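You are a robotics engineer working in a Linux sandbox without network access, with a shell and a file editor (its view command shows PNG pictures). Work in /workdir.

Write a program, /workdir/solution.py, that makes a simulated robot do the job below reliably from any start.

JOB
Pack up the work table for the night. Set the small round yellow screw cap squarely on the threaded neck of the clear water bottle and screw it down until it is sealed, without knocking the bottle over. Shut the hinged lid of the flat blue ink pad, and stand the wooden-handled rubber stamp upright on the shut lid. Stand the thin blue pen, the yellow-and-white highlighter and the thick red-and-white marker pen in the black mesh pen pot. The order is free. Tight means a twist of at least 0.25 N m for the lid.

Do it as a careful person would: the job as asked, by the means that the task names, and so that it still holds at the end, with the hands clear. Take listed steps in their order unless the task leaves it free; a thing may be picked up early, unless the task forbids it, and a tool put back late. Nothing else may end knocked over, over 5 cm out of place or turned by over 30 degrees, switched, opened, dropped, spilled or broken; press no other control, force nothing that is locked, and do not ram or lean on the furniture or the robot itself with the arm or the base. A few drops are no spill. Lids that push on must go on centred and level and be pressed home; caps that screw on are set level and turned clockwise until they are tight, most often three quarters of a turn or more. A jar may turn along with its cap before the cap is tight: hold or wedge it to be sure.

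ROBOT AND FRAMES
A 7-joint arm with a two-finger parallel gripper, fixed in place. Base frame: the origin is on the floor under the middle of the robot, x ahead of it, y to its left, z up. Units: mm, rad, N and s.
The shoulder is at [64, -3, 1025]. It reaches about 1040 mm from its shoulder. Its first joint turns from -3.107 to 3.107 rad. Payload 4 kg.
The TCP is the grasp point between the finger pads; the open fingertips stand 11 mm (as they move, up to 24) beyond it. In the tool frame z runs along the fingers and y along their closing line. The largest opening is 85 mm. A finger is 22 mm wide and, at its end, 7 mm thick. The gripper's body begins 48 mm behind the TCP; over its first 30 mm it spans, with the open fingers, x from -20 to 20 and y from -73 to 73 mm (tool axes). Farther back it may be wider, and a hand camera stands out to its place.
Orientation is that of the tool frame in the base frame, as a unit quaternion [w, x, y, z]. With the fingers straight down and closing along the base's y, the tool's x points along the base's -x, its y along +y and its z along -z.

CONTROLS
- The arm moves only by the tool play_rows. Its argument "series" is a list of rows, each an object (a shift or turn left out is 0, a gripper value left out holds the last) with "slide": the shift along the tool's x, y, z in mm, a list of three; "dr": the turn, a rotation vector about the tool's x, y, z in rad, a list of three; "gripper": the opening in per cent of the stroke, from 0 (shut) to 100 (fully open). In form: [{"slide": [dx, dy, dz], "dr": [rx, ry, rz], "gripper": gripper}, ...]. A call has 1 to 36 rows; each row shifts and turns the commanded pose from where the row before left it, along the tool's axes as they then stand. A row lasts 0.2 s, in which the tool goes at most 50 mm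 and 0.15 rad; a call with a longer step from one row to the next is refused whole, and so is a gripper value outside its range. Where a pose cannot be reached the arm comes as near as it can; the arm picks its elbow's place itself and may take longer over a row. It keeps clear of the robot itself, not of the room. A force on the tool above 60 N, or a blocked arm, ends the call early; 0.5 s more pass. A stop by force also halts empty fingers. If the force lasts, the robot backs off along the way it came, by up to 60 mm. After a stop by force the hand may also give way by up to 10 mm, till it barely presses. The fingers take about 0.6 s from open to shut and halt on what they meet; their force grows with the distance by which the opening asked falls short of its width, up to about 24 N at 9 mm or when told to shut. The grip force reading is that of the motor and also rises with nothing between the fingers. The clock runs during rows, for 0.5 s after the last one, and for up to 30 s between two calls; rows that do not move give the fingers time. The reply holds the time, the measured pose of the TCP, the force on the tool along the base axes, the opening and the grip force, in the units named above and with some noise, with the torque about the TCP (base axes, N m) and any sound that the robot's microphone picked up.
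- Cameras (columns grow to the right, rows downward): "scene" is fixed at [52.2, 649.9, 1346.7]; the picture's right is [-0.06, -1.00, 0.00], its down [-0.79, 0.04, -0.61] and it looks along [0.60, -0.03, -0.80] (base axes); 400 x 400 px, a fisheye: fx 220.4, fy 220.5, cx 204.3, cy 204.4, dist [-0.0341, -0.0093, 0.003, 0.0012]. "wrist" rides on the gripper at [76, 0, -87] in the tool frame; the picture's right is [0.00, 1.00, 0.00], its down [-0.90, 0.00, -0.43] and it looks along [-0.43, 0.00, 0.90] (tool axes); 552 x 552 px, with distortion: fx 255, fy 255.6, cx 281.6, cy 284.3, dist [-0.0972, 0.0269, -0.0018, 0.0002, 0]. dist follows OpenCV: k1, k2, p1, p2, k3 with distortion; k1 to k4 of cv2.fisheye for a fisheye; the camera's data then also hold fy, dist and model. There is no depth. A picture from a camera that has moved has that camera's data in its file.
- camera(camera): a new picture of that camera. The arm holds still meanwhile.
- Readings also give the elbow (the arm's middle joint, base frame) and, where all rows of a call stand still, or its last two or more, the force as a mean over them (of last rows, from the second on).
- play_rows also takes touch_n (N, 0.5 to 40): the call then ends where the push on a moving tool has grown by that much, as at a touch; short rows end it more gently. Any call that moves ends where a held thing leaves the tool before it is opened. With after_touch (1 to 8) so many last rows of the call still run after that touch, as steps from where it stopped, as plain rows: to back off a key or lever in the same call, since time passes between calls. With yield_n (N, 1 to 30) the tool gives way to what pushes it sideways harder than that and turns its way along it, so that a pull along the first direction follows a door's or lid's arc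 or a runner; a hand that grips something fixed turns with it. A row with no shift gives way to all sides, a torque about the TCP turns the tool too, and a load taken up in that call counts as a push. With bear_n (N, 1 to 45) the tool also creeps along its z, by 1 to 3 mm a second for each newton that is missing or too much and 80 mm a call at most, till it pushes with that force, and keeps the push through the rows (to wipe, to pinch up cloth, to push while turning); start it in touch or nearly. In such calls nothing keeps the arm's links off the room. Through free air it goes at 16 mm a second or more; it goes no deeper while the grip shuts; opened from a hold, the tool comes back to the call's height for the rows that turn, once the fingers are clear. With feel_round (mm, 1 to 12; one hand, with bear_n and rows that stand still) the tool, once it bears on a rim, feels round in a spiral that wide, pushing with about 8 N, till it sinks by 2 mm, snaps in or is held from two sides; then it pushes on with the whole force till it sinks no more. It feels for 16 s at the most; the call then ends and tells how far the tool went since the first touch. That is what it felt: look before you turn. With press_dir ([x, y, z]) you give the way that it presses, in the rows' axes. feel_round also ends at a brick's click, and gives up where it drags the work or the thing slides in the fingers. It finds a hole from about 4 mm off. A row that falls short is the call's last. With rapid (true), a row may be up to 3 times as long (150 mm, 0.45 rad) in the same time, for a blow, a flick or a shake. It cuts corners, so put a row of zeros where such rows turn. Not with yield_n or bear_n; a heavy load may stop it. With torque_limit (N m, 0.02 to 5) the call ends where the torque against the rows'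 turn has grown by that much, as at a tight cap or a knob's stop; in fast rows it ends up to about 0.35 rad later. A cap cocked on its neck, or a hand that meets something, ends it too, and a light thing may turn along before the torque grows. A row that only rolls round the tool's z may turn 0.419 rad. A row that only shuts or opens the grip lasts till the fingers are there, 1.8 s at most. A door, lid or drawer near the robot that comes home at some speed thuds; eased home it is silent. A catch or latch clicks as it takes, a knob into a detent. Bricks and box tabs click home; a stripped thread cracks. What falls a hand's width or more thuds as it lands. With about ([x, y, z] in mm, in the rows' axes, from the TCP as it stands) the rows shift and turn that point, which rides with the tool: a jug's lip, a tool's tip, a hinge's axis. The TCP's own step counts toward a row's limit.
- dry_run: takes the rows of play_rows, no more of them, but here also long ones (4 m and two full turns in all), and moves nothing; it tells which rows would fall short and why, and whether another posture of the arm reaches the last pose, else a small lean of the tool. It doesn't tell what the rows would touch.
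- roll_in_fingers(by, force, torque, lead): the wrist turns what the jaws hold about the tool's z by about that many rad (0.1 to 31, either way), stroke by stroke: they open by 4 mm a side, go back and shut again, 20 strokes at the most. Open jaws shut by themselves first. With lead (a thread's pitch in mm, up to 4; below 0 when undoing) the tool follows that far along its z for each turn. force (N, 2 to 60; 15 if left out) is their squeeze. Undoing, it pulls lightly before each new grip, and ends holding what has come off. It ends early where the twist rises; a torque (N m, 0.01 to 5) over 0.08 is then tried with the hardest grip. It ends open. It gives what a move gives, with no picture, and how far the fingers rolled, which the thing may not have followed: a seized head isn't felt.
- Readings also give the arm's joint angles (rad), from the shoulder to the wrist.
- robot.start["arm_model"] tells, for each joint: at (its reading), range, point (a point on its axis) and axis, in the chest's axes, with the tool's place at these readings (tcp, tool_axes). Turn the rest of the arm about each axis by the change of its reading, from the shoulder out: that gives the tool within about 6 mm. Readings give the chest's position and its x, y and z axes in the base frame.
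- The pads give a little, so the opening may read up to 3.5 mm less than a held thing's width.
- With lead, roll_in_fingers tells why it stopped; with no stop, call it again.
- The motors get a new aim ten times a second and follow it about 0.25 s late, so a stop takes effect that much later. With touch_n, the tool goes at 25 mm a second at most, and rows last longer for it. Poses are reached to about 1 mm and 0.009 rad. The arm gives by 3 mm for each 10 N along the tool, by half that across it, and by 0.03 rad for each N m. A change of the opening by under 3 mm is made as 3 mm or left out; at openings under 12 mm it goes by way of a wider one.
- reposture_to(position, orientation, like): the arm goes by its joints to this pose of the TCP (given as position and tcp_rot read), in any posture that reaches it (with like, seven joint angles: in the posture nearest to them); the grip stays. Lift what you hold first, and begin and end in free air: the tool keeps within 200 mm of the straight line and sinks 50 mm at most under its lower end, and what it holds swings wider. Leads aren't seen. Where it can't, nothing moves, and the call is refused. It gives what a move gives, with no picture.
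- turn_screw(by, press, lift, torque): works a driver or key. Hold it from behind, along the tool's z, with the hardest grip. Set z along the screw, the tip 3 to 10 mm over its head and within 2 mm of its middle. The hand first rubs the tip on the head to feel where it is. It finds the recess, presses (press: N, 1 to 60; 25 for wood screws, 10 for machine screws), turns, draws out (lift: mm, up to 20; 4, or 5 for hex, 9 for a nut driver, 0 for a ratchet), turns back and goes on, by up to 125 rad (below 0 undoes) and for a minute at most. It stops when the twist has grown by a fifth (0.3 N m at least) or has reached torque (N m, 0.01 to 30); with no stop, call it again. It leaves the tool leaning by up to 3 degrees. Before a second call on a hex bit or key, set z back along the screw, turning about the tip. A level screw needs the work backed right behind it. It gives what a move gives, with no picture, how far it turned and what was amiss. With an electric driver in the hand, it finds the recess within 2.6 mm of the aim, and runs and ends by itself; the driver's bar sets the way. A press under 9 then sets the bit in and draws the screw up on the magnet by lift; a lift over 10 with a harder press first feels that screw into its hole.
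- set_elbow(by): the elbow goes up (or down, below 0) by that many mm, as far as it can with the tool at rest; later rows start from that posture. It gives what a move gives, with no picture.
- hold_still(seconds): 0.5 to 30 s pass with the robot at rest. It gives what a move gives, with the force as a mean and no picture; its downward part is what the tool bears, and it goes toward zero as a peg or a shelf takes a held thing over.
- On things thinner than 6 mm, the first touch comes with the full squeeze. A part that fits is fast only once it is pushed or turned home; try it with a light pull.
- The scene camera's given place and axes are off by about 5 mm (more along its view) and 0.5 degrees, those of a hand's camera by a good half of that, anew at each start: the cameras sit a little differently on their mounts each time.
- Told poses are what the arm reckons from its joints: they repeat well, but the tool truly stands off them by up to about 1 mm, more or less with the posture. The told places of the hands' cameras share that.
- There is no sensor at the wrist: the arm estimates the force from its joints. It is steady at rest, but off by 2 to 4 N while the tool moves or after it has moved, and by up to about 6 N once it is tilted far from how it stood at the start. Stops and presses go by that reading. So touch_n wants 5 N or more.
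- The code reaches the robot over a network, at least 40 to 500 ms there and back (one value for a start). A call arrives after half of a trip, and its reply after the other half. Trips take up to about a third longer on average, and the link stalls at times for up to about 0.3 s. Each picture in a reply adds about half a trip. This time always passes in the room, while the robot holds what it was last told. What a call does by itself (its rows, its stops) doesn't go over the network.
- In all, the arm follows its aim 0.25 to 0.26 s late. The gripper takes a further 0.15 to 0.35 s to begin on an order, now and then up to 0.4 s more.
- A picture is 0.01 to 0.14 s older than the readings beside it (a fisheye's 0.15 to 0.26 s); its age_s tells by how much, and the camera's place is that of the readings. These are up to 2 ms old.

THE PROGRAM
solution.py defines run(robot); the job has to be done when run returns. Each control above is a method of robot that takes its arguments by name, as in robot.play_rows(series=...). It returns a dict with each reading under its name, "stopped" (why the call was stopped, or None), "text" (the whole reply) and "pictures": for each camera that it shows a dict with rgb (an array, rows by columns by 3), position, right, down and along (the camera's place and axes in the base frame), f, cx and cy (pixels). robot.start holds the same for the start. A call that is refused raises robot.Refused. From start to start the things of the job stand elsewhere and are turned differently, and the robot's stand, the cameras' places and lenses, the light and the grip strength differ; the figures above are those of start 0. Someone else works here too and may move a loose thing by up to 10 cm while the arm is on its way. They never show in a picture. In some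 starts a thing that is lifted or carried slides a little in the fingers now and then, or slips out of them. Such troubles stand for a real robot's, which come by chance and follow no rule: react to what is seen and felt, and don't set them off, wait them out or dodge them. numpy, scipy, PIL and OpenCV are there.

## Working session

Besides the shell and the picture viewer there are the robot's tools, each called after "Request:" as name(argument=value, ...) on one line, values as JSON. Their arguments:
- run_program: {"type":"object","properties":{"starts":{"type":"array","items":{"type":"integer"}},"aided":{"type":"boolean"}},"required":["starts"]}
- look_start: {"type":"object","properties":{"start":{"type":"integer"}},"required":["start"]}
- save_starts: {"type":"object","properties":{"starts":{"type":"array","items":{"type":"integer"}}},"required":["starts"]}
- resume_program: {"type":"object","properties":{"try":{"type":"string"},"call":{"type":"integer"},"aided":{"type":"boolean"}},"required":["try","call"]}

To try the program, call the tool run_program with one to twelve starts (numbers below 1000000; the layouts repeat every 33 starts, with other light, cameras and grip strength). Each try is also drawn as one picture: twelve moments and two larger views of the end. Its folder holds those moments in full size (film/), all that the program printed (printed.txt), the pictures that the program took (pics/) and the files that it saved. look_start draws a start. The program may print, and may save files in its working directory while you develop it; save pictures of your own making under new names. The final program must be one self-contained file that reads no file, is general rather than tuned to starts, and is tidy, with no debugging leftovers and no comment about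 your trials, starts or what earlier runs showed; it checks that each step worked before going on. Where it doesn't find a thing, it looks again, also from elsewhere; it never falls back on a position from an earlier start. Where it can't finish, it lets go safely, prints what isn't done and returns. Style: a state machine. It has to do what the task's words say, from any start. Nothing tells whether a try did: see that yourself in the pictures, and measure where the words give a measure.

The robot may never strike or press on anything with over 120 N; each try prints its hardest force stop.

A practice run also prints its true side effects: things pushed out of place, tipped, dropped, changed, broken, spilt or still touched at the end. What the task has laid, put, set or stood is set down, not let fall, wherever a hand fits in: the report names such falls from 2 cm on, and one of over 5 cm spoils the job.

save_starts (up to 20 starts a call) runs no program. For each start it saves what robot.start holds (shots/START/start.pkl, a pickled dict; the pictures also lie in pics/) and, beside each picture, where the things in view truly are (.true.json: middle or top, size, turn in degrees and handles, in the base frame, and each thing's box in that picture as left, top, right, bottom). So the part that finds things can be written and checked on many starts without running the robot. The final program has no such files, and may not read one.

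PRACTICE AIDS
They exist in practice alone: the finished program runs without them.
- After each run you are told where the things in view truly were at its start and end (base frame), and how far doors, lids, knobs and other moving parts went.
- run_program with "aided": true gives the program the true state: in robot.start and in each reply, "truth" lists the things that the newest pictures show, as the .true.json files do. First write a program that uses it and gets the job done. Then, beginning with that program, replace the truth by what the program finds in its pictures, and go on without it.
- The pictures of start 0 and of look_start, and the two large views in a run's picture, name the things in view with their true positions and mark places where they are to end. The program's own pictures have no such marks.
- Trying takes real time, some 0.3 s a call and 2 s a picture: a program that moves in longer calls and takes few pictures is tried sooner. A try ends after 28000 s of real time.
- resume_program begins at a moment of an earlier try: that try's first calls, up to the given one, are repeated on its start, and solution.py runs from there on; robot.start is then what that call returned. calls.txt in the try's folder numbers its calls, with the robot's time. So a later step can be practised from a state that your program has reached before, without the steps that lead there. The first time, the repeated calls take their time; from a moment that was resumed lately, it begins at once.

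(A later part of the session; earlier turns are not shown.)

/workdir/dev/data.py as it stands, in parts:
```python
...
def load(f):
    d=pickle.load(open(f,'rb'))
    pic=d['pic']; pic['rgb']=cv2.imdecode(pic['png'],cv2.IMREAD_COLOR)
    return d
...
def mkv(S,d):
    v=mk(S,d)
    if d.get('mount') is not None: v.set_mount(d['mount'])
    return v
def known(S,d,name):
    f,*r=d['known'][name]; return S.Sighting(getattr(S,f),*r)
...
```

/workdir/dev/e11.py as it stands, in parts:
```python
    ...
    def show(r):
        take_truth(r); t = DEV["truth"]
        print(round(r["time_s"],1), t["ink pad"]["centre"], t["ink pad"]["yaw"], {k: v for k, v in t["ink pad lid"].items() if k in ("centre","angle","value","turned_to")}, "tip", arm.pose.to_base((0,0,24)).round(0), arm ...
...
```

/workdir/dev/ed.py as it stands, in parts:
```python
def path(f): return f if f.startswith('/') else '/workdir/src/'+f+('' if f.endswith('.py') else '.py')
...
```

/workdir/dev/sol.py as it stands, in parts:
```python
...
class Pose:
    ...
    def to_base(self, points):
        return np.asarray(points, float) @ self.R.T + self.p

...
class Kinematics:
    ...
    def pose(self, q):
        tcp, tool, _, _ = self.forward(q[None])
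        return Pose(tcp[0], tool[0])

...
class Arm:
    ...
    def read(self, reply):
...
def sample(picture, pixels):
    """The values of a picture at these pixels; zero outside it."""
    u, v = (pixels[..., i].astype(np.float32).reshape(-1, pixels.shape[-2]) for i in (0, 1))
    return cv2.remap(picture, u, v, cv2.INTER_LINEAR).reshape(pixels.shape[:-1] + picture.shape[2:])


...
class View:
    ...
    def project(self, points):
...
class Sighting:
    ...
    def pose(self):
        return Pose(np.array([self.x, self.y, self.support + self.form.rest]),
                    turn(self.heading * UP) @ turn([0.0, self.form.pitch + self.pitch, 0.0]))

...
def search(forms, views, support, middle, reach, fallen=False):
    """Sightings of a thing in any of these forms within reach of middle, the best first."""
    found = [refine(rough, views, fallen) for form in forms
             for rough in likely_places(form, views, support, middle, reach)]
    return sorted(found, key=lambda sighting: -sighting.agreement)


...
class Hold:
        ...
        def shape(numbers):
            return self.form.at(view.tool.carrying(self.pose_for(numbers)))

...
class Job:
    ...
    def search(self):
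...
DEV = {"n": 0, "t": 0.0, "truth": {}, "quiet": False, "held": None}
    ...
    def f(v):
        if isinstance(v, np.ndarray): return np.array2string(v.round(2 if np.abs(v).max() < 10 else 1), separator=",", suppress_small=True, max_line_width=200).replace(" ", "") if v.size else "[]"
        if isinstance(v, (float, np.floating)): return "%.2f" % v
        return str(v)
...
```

```bash
cd /workdir && cat > dev/tr.sh <<'EOF'
#!/bin/bash
# usage: tr.sh RUN [before]: the lines before each trouble, and odd ones
for d in /workdir/runs/$1_start*; do echo "--- $(basename $d)"; sed -n '/== choose/,$p' $d/log.txt | grep -v "\] go\|== choose\|== finish\|palm \|SOUND heard: click\|\] grip\|== recover\|refused" | python3 -c "
import sys,re
L=sys.stdin.read().split('\n'); B=${2:-3}; show=set()
for i,l in enumerate(L):
    if 'TROUBLE' in l: show|=set(range(i-B,i+1))
    if re.search('LOW|MOVED|NONE|SOUND|NOT IN SIGHT|other posture|== nudge|== put_down|REACH|inspect',l): show.add(i)
    m=re.search(r'err (-?[\d.]+),(-?[\d.]+)',l)
    if m and max(abs(float(m[1])),abs(float(m[2])))>4: show.add(i)
    m=re.search(r'lowered \w+ \[[^,]*,[^,]*,([^\]]*)\]',l)
    if m and abs(float(m[1]))>6: show.add(i)
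for i in sorted(show): print(L[i][:${W:-150}])
print('seat tries',sum('cap set' in l for l in L),'| twists',[l.split()[2] for l in L if '] twist' in l])
"; echo "refused $(grep -c refused $d/log.txt)"; done
EOF
chmod +x dev/tr.sh; dev/tr.sh 043 | awk '/--- /{f=($2!="043_start4")} f'
```

```text
--- 043_start23
[285] MOVED highlighter [596.0, 219.0, 851.0] -> [603.0, 196.0, 850.0] -36.00 -34.00 159
[332] == put_down cap
[335] STOPPED the held thing left the tool; the commanded pose is now the measured one
[335] SOUND heard: thud ['heard']
[335] TROUBLE it slipped out of the fingers
[348] inspect ('OPEN_CAP', 1.0, 1933, 0.0, 0.0) ('OPEN_CAP', 0.99, 1647, 5.2, 0.0) ('CAP_ON_EDGE', 0.82, 1380, 0.0, 0.0) ('CAP_ON_EDGE', 0.82, 1149, 1
[366] == put_down cap
[406] == put_down cap
seat tries 1 | twists ['0.42', '0.39']
refused 2
--- 043_start29
[58] confirm ink pad NOT IN SIGHT v8
[99] find SHUT_PAD 0.56/0.00 [407.7,545.9] 76   err 1.7,-0.1 v13 LOW
[102] held STAMP 0.91 bias [1.13,-0.33,0.12] change [2.06,-2.62,-0.1] px 1.4 true [-0.3,-0.02,1.51] v14
[102] find SHUT_PAD 0.30/0.26 [296.4,453.3] 181   err -109.6,-92.7 v14 LOW
[102] TROUBLE the ink pad is not where it was seen
[104] == put_down stamp
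[131] inspect ('SHUT_PAD', 0.9, 7488, 0.0, 0.0) ('SHUT_PAD', 0.9, 7486, 0.0, 0.0) ('SHUT_PAD', 0.9, 7480, 0.0, 0.0) ('SHUT_PAD', 0.9, 7454, 0.0, 0.0)
[156] find SHUT_PAD 0.52/0.24 [406.9,545.5] 75   err 0.9,-0.5 v22 LOW
[158] held STAMP 0.91 bias [1.55,-0.46,0.11] change [2.44,-3.53,-0.09] px 1.7 true [-0.87,-0.29,1.57] v23
[158] find SHUT_PAD 0.29/0.29 [296.1,451.7] 1   err -109.9,-94.3 v23 LOW
[158] TROUBLE the ink pad is not where it was seen
[160] == put_down stamp
[188] MOVED pen pot [545.0, 36.0, 829.0] -> [620.0, 36.0, 829.0] 156.00 156.00 0
[542] inspect ('SHUT_PAD', 0.89, 7388, 0.0, 0.0) ('SHUT_PAD', 0.89, 7373, 0.0, 0.0) ('SHUT_PAD', 0.89, 7372, 0.0, 0.0) ('SHUT_PAD', 0.89, 7344, 0.0, 0
[567] find SHUT_PAD 0.53/0.23 [406.9,545.5] 76   err 0.9,-0.5 v71 LOW
[570] held STAMP 0.92 bias [0.95,0.29,0.03] change [1.82,-2.86,-0.03] px 1.0 true [0.41,-0.41,-0.16] v72
[570] find SHUT_PAD 0.31/0.30 [308.,822.1] -27   err -98.0,276.1 v72 LOW
[570] TROUBLE the ink pad is not where it was seen
[572] == put_down stamp
[601] inspect ('SHUT_PAD', 0.89, 7108, 0.0, 0.0) ('SHUT_PAD', 0.89, 7104, 0.0, 0.0) ('SHUT_PAD', 0.9, 7089, 0.0, 0.0) ('SHUT_PAD', 0.89, 7072, 0.0, 0.
seat tries 4 | twists ['0.06', '0.33', '0.38']
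refused 2
--- 043_start3
[217] held HIGHLIGHTER 0.53 bias [0.23,0.83,0.02] change [-2.55,1.37,-0.02] px 1.3 true [1.37,-0.91,2.34] v29
[217] spot [17.4,-6.3,0.] [0.45,-0.78,-0.44] 19
[224] lowered True [0.5,0.6,23.7] [2.3,0.9,1.2]
[224] TROUBLE it did not touch down where it should
seat tries 1 | twists ['0.33', '0.28']
refused 0
--- 043_start6
[109] find SHUT_PAD 0.55/0.00 [458.9,392.5] 92   err 0.9,-1.5 v13 LOW
[115] find SHUT_PAD 0.55/0.00 [458.8,393.3] 93   err 0.8,-0.7 v15 LOW
[120] find SHUT_PAD 0.58/0.00 [458.7,392.9] 92   err 0.7,-1.1 v17 LOW
[126] find SHUT_PAD 0.56/0.00 [458.7,393.2] 93   err 0.7,-0.8 v19 LOW
[129] held STAMP 0.84 bias [0.43,0.63,0.01] change [1.44,-3.21,0.13] px 4.6 true [0.81,1.56,-0.41] v20
[129] find SHUT_PAD 0.96/0.00 [457.8,394.] 93   err -0.2,0.0 v20 
[129] TROUBLE the ink pad is not seen in one place for long
[133] find SHUT_PAD 0.52/0.00 [458.8,393.2] 93   err 0.8,-0.8 v21 LOW
[139] find SHUT_PAD 0.55/0.00 [458.8,393.8] 92   err 0.8,-0.2 v23 LOW
[144] find SHUT_PAD 0.54/0.00 [458.9,392.6] 92   err 0.9,-1.4 v25 LOW
[150] find SHUT_PAD 0.56/0.00 [458.7,392.8] 93   err 0.7,-1.2 v27 LOW
[153] held STAMP 0.85 bias [0.43,0.63,0.01] change [2.37,-5.1,0.19] px 2.2 true [1.14,3.78,-1.3] v28
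[153] find SHUT_PAD 0.96/0.00 [458.1,393.7] 93   err 0.1,-0.3 v28 
[153] TROUBLE the ink pad is not seen in one place for long
[156] == put_down stamp
[272] lowered True [0.53,0.86,-1.01] [1.1,0.9,-0.2]
[272] held HIGHLIGHTER 0.39 bias [0.07,1.17,-0.01] change [-1.91,4.45,0.05] px 2.3 true [2.35,1.23,-0.71] v42
[272] confirm pen pot 0.74 0.48 10.74 0.00 v42
[272] TROUBLE the pen pot has moved
[571] find SHUT_PAD 0.52/0.00 [459.5,392.] 93   err 1.5,-2.0 v73 LOW
[576] find SHUT_PAD 0.53/0.00 [458.9,392.4] 93   err 0.9,-1.6 v75 LOW
[582] find SHUT_PAD 0.53/0.00 [459.3,393.] 93   err 1.3,-1.0 v77 LOW
[587] find SHUT_PAD 0.54/0.00 [458.6,392.7] 93   err 0.6,-1.3 v79 LOW
[590] held STAMP 0.83 bias [0.93,1.71,0.03] change [2.72,-6.82,0.2] px 1.2 true [2.1,5.84,-4.28] v80
[590] find SHUT_PAD 0.96/0.00 [458.6,393.6] 93   err 0.6,-0.4 v80 
[590] TROUBLE the ink pad is not seen in one place for long
[594] find SHUT_PAD 0.52/0.00 [459.2,392.6] 93   err 1.2,-1.4 v81 LOW
[600] find SHUT_PAD 0.53/0.00 [458.9,392.9] 93   err 0.9,-1.1 v83 LOW
[606] find SHUT_PAD 0.52/0.00 [459.2,392.5] 92   err 1.2,-1.5 v85 LOW
[611] find SHUT_PAD 0.51/0.29 [459.2,392.7] 92   err 1.2,-1.3 v87 LOW
[614] held STAMP 0.85 bias [0.93,1.71,0.03] change [2.25,-7.64,0.32] px 2.6 true [2.92,6.07,-4.63] v88
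[614] find SHUT_PAD 0.96/0.00 [458.6,393.5] 92   err 0.6,-0.5 v88 
[614] TROUBLE the ink pad is not seen in one place for long
[616] == put_down stamp
seat tries 2 | twists ['0.35', '0.31']
refused 0
--- 043_start9
[284] came down True -0.05 [0.4,0.4,1.5]
[288] held THIN_PEN 0.88 bias [-0.36,0.88,0.03] change [0.,0.,0.] px 1.0 true [-0.72,-0.6,-0.16] v35
[290] STOPPED stopped in row 1: the held thing left the tool; the commanded pose is now the measured one
[290] TROUBLE it slipped out of the fingers
[308] inspect ('THIN_PEN', 0.83, 1859, 0.0, 0.0) ('THIN_PEN', 0.83, 1850, 0.0, 0.0) ('THIN_PEN', 0.85, 1834, 0.0, 0.0) ('THIN_PEN', 0.83, 1568, 1.5, 0
[316] MOVED pen [454.0, 228.0, 785.0] -> [418.0, 179.0, 785.0] 99.00 99.00 0
[316] MOVED pen [418.0, 179.0, 785.0] -> [400.0, 153.0, 785.0] 99.00 99.00 0
[318] confirm thin pen 1.00 -0.01 0.06 0.00 v41
[318] TROUBLE the thin pen has moved
[347] held THIN_PEN 0.92 bias [-1.72,1.52,0.02] change [-1.69,0.99,-0.02] px 0.1 true [0.48,-0.42,-1.72] v47
[347] spot [11.,19.1,0.] [-0.16,0.9,-0.41] 37
[354] lowered True [0.2,-0.6,28.6] [-0.7,1.6,0.3]
[354] TROUBLE it did not touch down where it should
[378] lowered True [-0.01,-0.45,-6.07] [1.,1.8,-0.5]
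seat tries 1 | twists ['0.45', '0.47']
refused 0
```

```bash
cd /workdir && cat dev/m.py dev/data.py | head -70; python3 dev/m.py 043_start6 0.9 13 14 && cp pics/m.png pics/a.png && python3 dev/m.py 043_start29 0.9 13 14 8 && python3 -c "
import cv2,numpy as np
a=cv2.imread('pics/a.png');b=cv2.imread('pics/m.png');print(a.shape,b.shape)
w=max(a.shape[1],b.shape[1]);f=lambda x:np.pad(x,((0,0),(0,w-x.shape[1]),(0,0)))
cv2.imwrite('pics/m.png',np.vstack([f(a),f(b)]))"
```

```text
import sys; sys.path.insert(0,'dev')
from data import *
run=sys.argv[1]; sc=float(sys.argv[2]); ns=[int(a) for a in sys.argv[3:]]
ims=[]
for n in ns:
    d=load(glob.glob('runs/%s/v%03d*'%(run,n))[0]); im=d['pic']['rgb'].copy(); cv2.putText(im,str(n),(5,25),0,0.9,(255,0,255),2); ims.append(im)
mont(ims,min(len(ims),3 if len(ims)!=4 and len(ims)<=6 else 4),'pics/m.png',sc)
import pickle,glob,cv2,numpy as np,os,json
def load(f):
    d=pickle.load(open(f,'rb'))
    pic=d['pic']; pic['rgb']=cv2.imdecode(pic['png'],cv2.IMREAD_COLOR)
    return d
def views(run):
    return [load(f) for f in sorted(glob.glob(run+'/v*.pkl'))]
def mont(ims,cols,out,scale=1.0):
    ims=[cv2.resize(i,None,fx=scale,fy=scale,interpolation=cv2.INTER_AREA if scale<1 else cv2.INTER_CUBIC) if scale!=1 else i for i in ims]
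    h=max(i.shape[0] for i in ims); w=max(i.shape[1] for i in ims)
    rows=(len(ims)+cols-1)//cols
    M=np.zeros((rows*h,cols*w,3),np.uint8)
    for k,i in enumerate(ims):
        if i.ndim==2: i=np.dstack([i]*3)
        M[k//cols*h:k//cols*h+i.shape[0],k%cols*w:k%cols*w+i.shape[1]]=i
    cv2.imwrite(out,M[...,::-1])
def mk(S,d):
    v=S.View(d['pic'],S.Pose(d['p'],d['R']),d['width']); v.d=d; return v
def mkv(S,d):
    v=mk(S,d)
    if d.get('mount') is not None: v.set_mount(d['mount'])
    return v
def known(S,d,name):
    f,*r=d['known'][name]; return S.Sighting(getattr(S,f),*r)
def scene_from(S,d,start):
    class R: pass
    r=R(); r.start=pickle.load(open('shots/%d/start.pkl'%(start%33),'rb')); r.Refused=Exception
    j=S.Job(r); sc=j.scene
    sc.mount=d['mount']; sc.planner.table=d['table']; sc.arm.q=d['q']; sc.arm.pose=sc.arm.aim=S.Pose(d['p'],d['R']); sc.arm.width=d['width']
    names={t.name:t for t in (S.BOTTLE,S.POT,*S.TASKS)}
    sc.known={names[n]:known(S,d,n) for n in d['known']}
    sc.planner.fence=max([820.]+[k.x+145 for k in sc.known.values()])
    return j
(497, 994, 3) (497, 1491, 3)
```

View /workdir/pics/m.png

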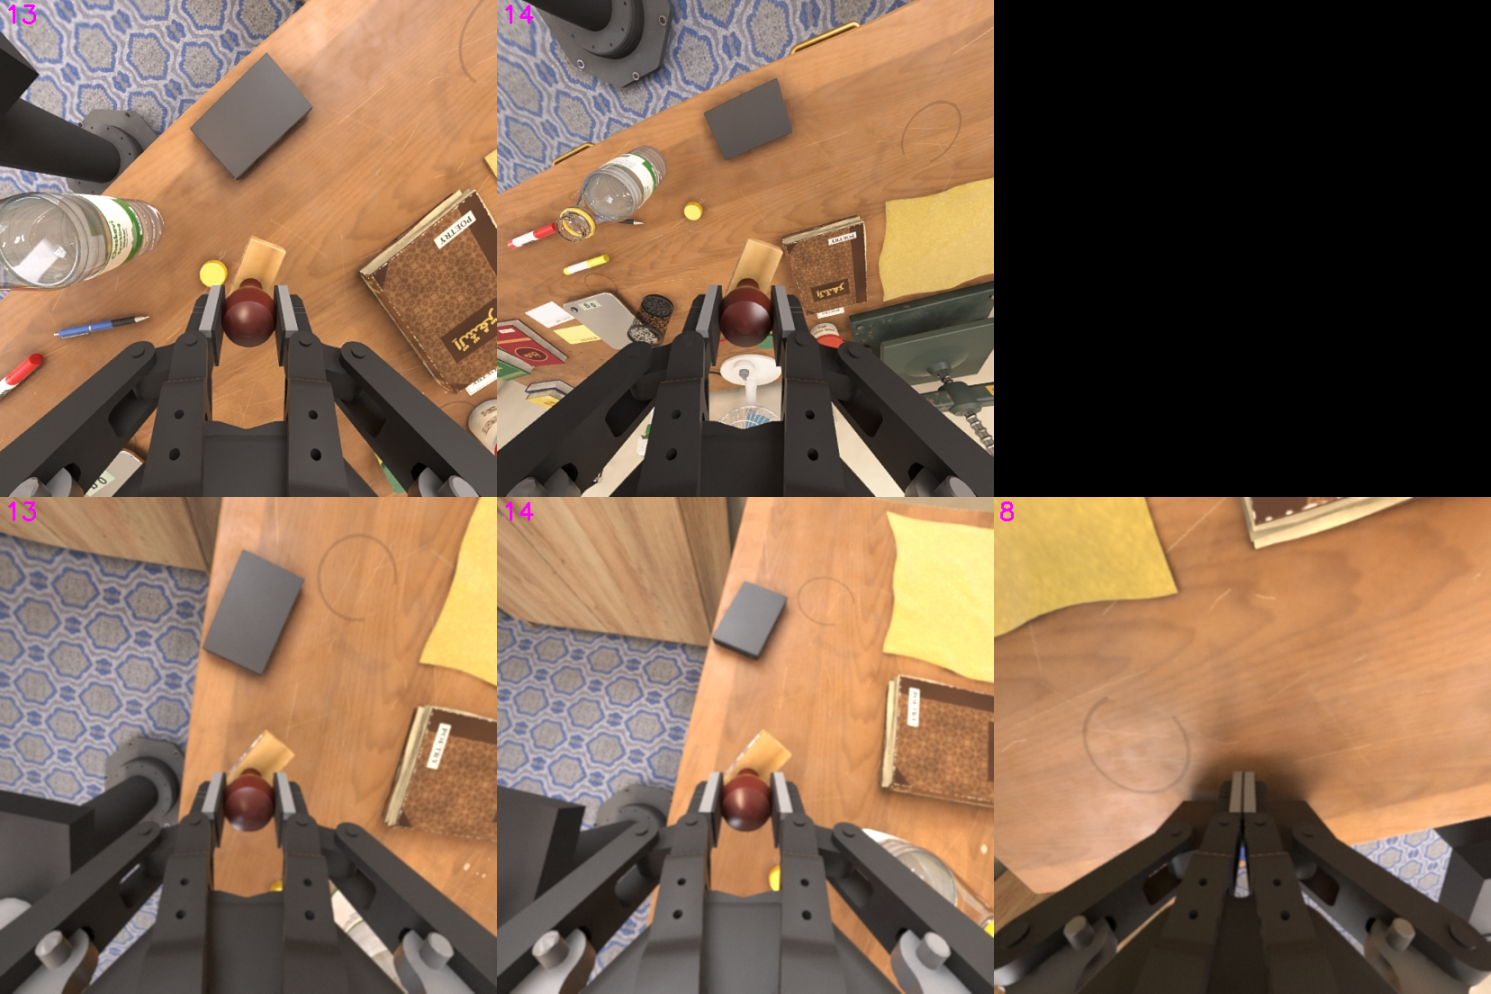

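```bash
cd /workdir && cat > dev/t_lidcol.py <<'EOF'
import sys; sys.path.insert(0,'dev')
from data import *
import sol as S, math
S.DEV["quiet"]=True
rows=[]
for run in sorted(glob.glob('runs/04[13]_start*'))+sorted(glob.glob('runs/03[4-9]_start*')):
    out=[]
    for f in sorted(glob.glob(run+'/v*.pkl')):
        d=pickle.load(open(f,'rb'))
        k=d.get('known',{}).get('ink pad')
        if not k or k[0] not in('SHUT_PAD','STAMPED_PAD'): continue
        d=load(f); v=mkv(S,d); s=known(S,d,'ink pad')
        if np.linalg.norm(v.camera.p-s.pose.p)>450: continue
        pts=s.pose.to_base([(x,y,6.5) for x in(-48,-40,40,48) for y in (-28,-10,10,28)])[None]
        px=v.project(pts)
        if S.sample(v.free,px).mean()<.9: continue
        r,g,b=np.moveaxis(np.log(v.rgb.astype(np.float32)+8),2,0); warm,cool=r-g,b-g; tint=warm+.83*cool
        wood=(warm>.2)&(abs(tint)<.1)&(v.free>0); light=g-np.median(np.r_[g[wood],[math.log(135.)]*2000])
        o=[np.median(S.sample(a,px)) for a in(light,warm,cool)]+[np.median(warm[wood]),np.percentile(warm[wood],3)]
        out.append(o)
    if out:
        o=np.array(out); print(run,len(o),'light',o[:,0].min().round(2),np.median(o[:,0]).round(2),o[:,0].max().round(2),'warm',o[:,1].min().round(2),o[:,1].max().round(2),'cool',o[:,2].min().round(2),o[:,2].max().round(2),'wood warm',o[:,3].min().round(2),o[:,4].min().round(2))
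EOF
python3 dev/t_lidcol.py; python3 dev/m.py 043_start4 0.9 76 77 78 80
```

```text
runs/041_start2 6 light -0.41 -0.37 -0.26 warm 0.02 0.04 cool -0.02 0.01 wood warm 0.28 0.2
runs/041_start3 19 light -0.53 -0.29 0.16 warm 0.03 0.09 cool -0.14 -0.01 wood warm 0.32 0.21
runs/041_start4 27 light -0.48 -0.31 -0.01 warm 0.03 0.26 cool -0.39 -0.02 wood warm 0.31 0.21
runs/041_start6 17 light -0.5 -0.36 -0.21 warm 0.07 0.1 cool -0.05 -0.03 wood warm 0.34 0.23
runs/041_start8 8 light -0.5 -0.43 -0.05 warm 0.05 0.1 cool -0.07 -0.03 wood warm 0.33 0.22
runs/041_start9 5 light -0.43 -0.36 -0.26 warm 0.02 0.06 cool -0.03 0.01 wood warm 0.29 0.21
runs/043_start23 7 light -0.43 -0.27 -0.17 warm 0.05 0.09 cool -0.05 -0.02 wood warm 0.32 0.22
runs/043_start29 12 light -0.36 -0.23 -0.06 warm 0.03 0.09 cool -0.04 0.0 wood warm 0.31 0.22
runs/043_start3 14 light -0.5 -0.29 0.17 warm 0.03 0.1 cool -0.07 -0.01 wood warm 0.32 0.21
runs/043_start4 13 light -0.47 -0.26 -0.23 warm 0.03 0.08 cool -0.04 -0.0 wood warm 0.3 0.2
runs/043_start6 49 light -0.41 -0.29 -0.09 warm 0.06 0.11 cool -0.06 -0.01 wood warm 0.31 0.22
runs/043_start9 7 light -0.5 -0.34 -0.07 warm 0.02 0.06 cool -0.03 0.01 wood warm 0.29 0.21
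runs/037_start0 13 light -0.5 -0.2 0.27 warm 0.07 0.12 cool -0.07 -0.03 wood warm 0.34 0.23
runs/037_start12 4 light -0.39 -0.34 -0.3 warm 0.02 0.03 cool -0.02 -0.01 wood warm 0.27 0.21
runs/037_start26 4 light -0.45 -0.36 -0.22 warm 0.03 0.29 cool -0.33 -0.0 wood warm 0.29 0.21
runs/037_start5 7 light -0.41 -0.31 -0.1 warm -0.0 0.06 cool -0.04 0.01 wood warm 0.28 0.2
runs/039_start0 4 light -0.46 -0.4 -0.39 warm 0.11 0.12 cool -0.07 -0.06 wood warm 0.34 0.24
runs/039_start26 11 light -0.48 -0.36 0.03 warm 0.06 0.31 cool -0.33 -0.02 wood warm 0.3 0.21
runs/039_start5 4 light -0.51 -0.46 -0.41 warm 0.03 0.04 cool -0.03 -0.01 wood warm 0.28 0.21
```

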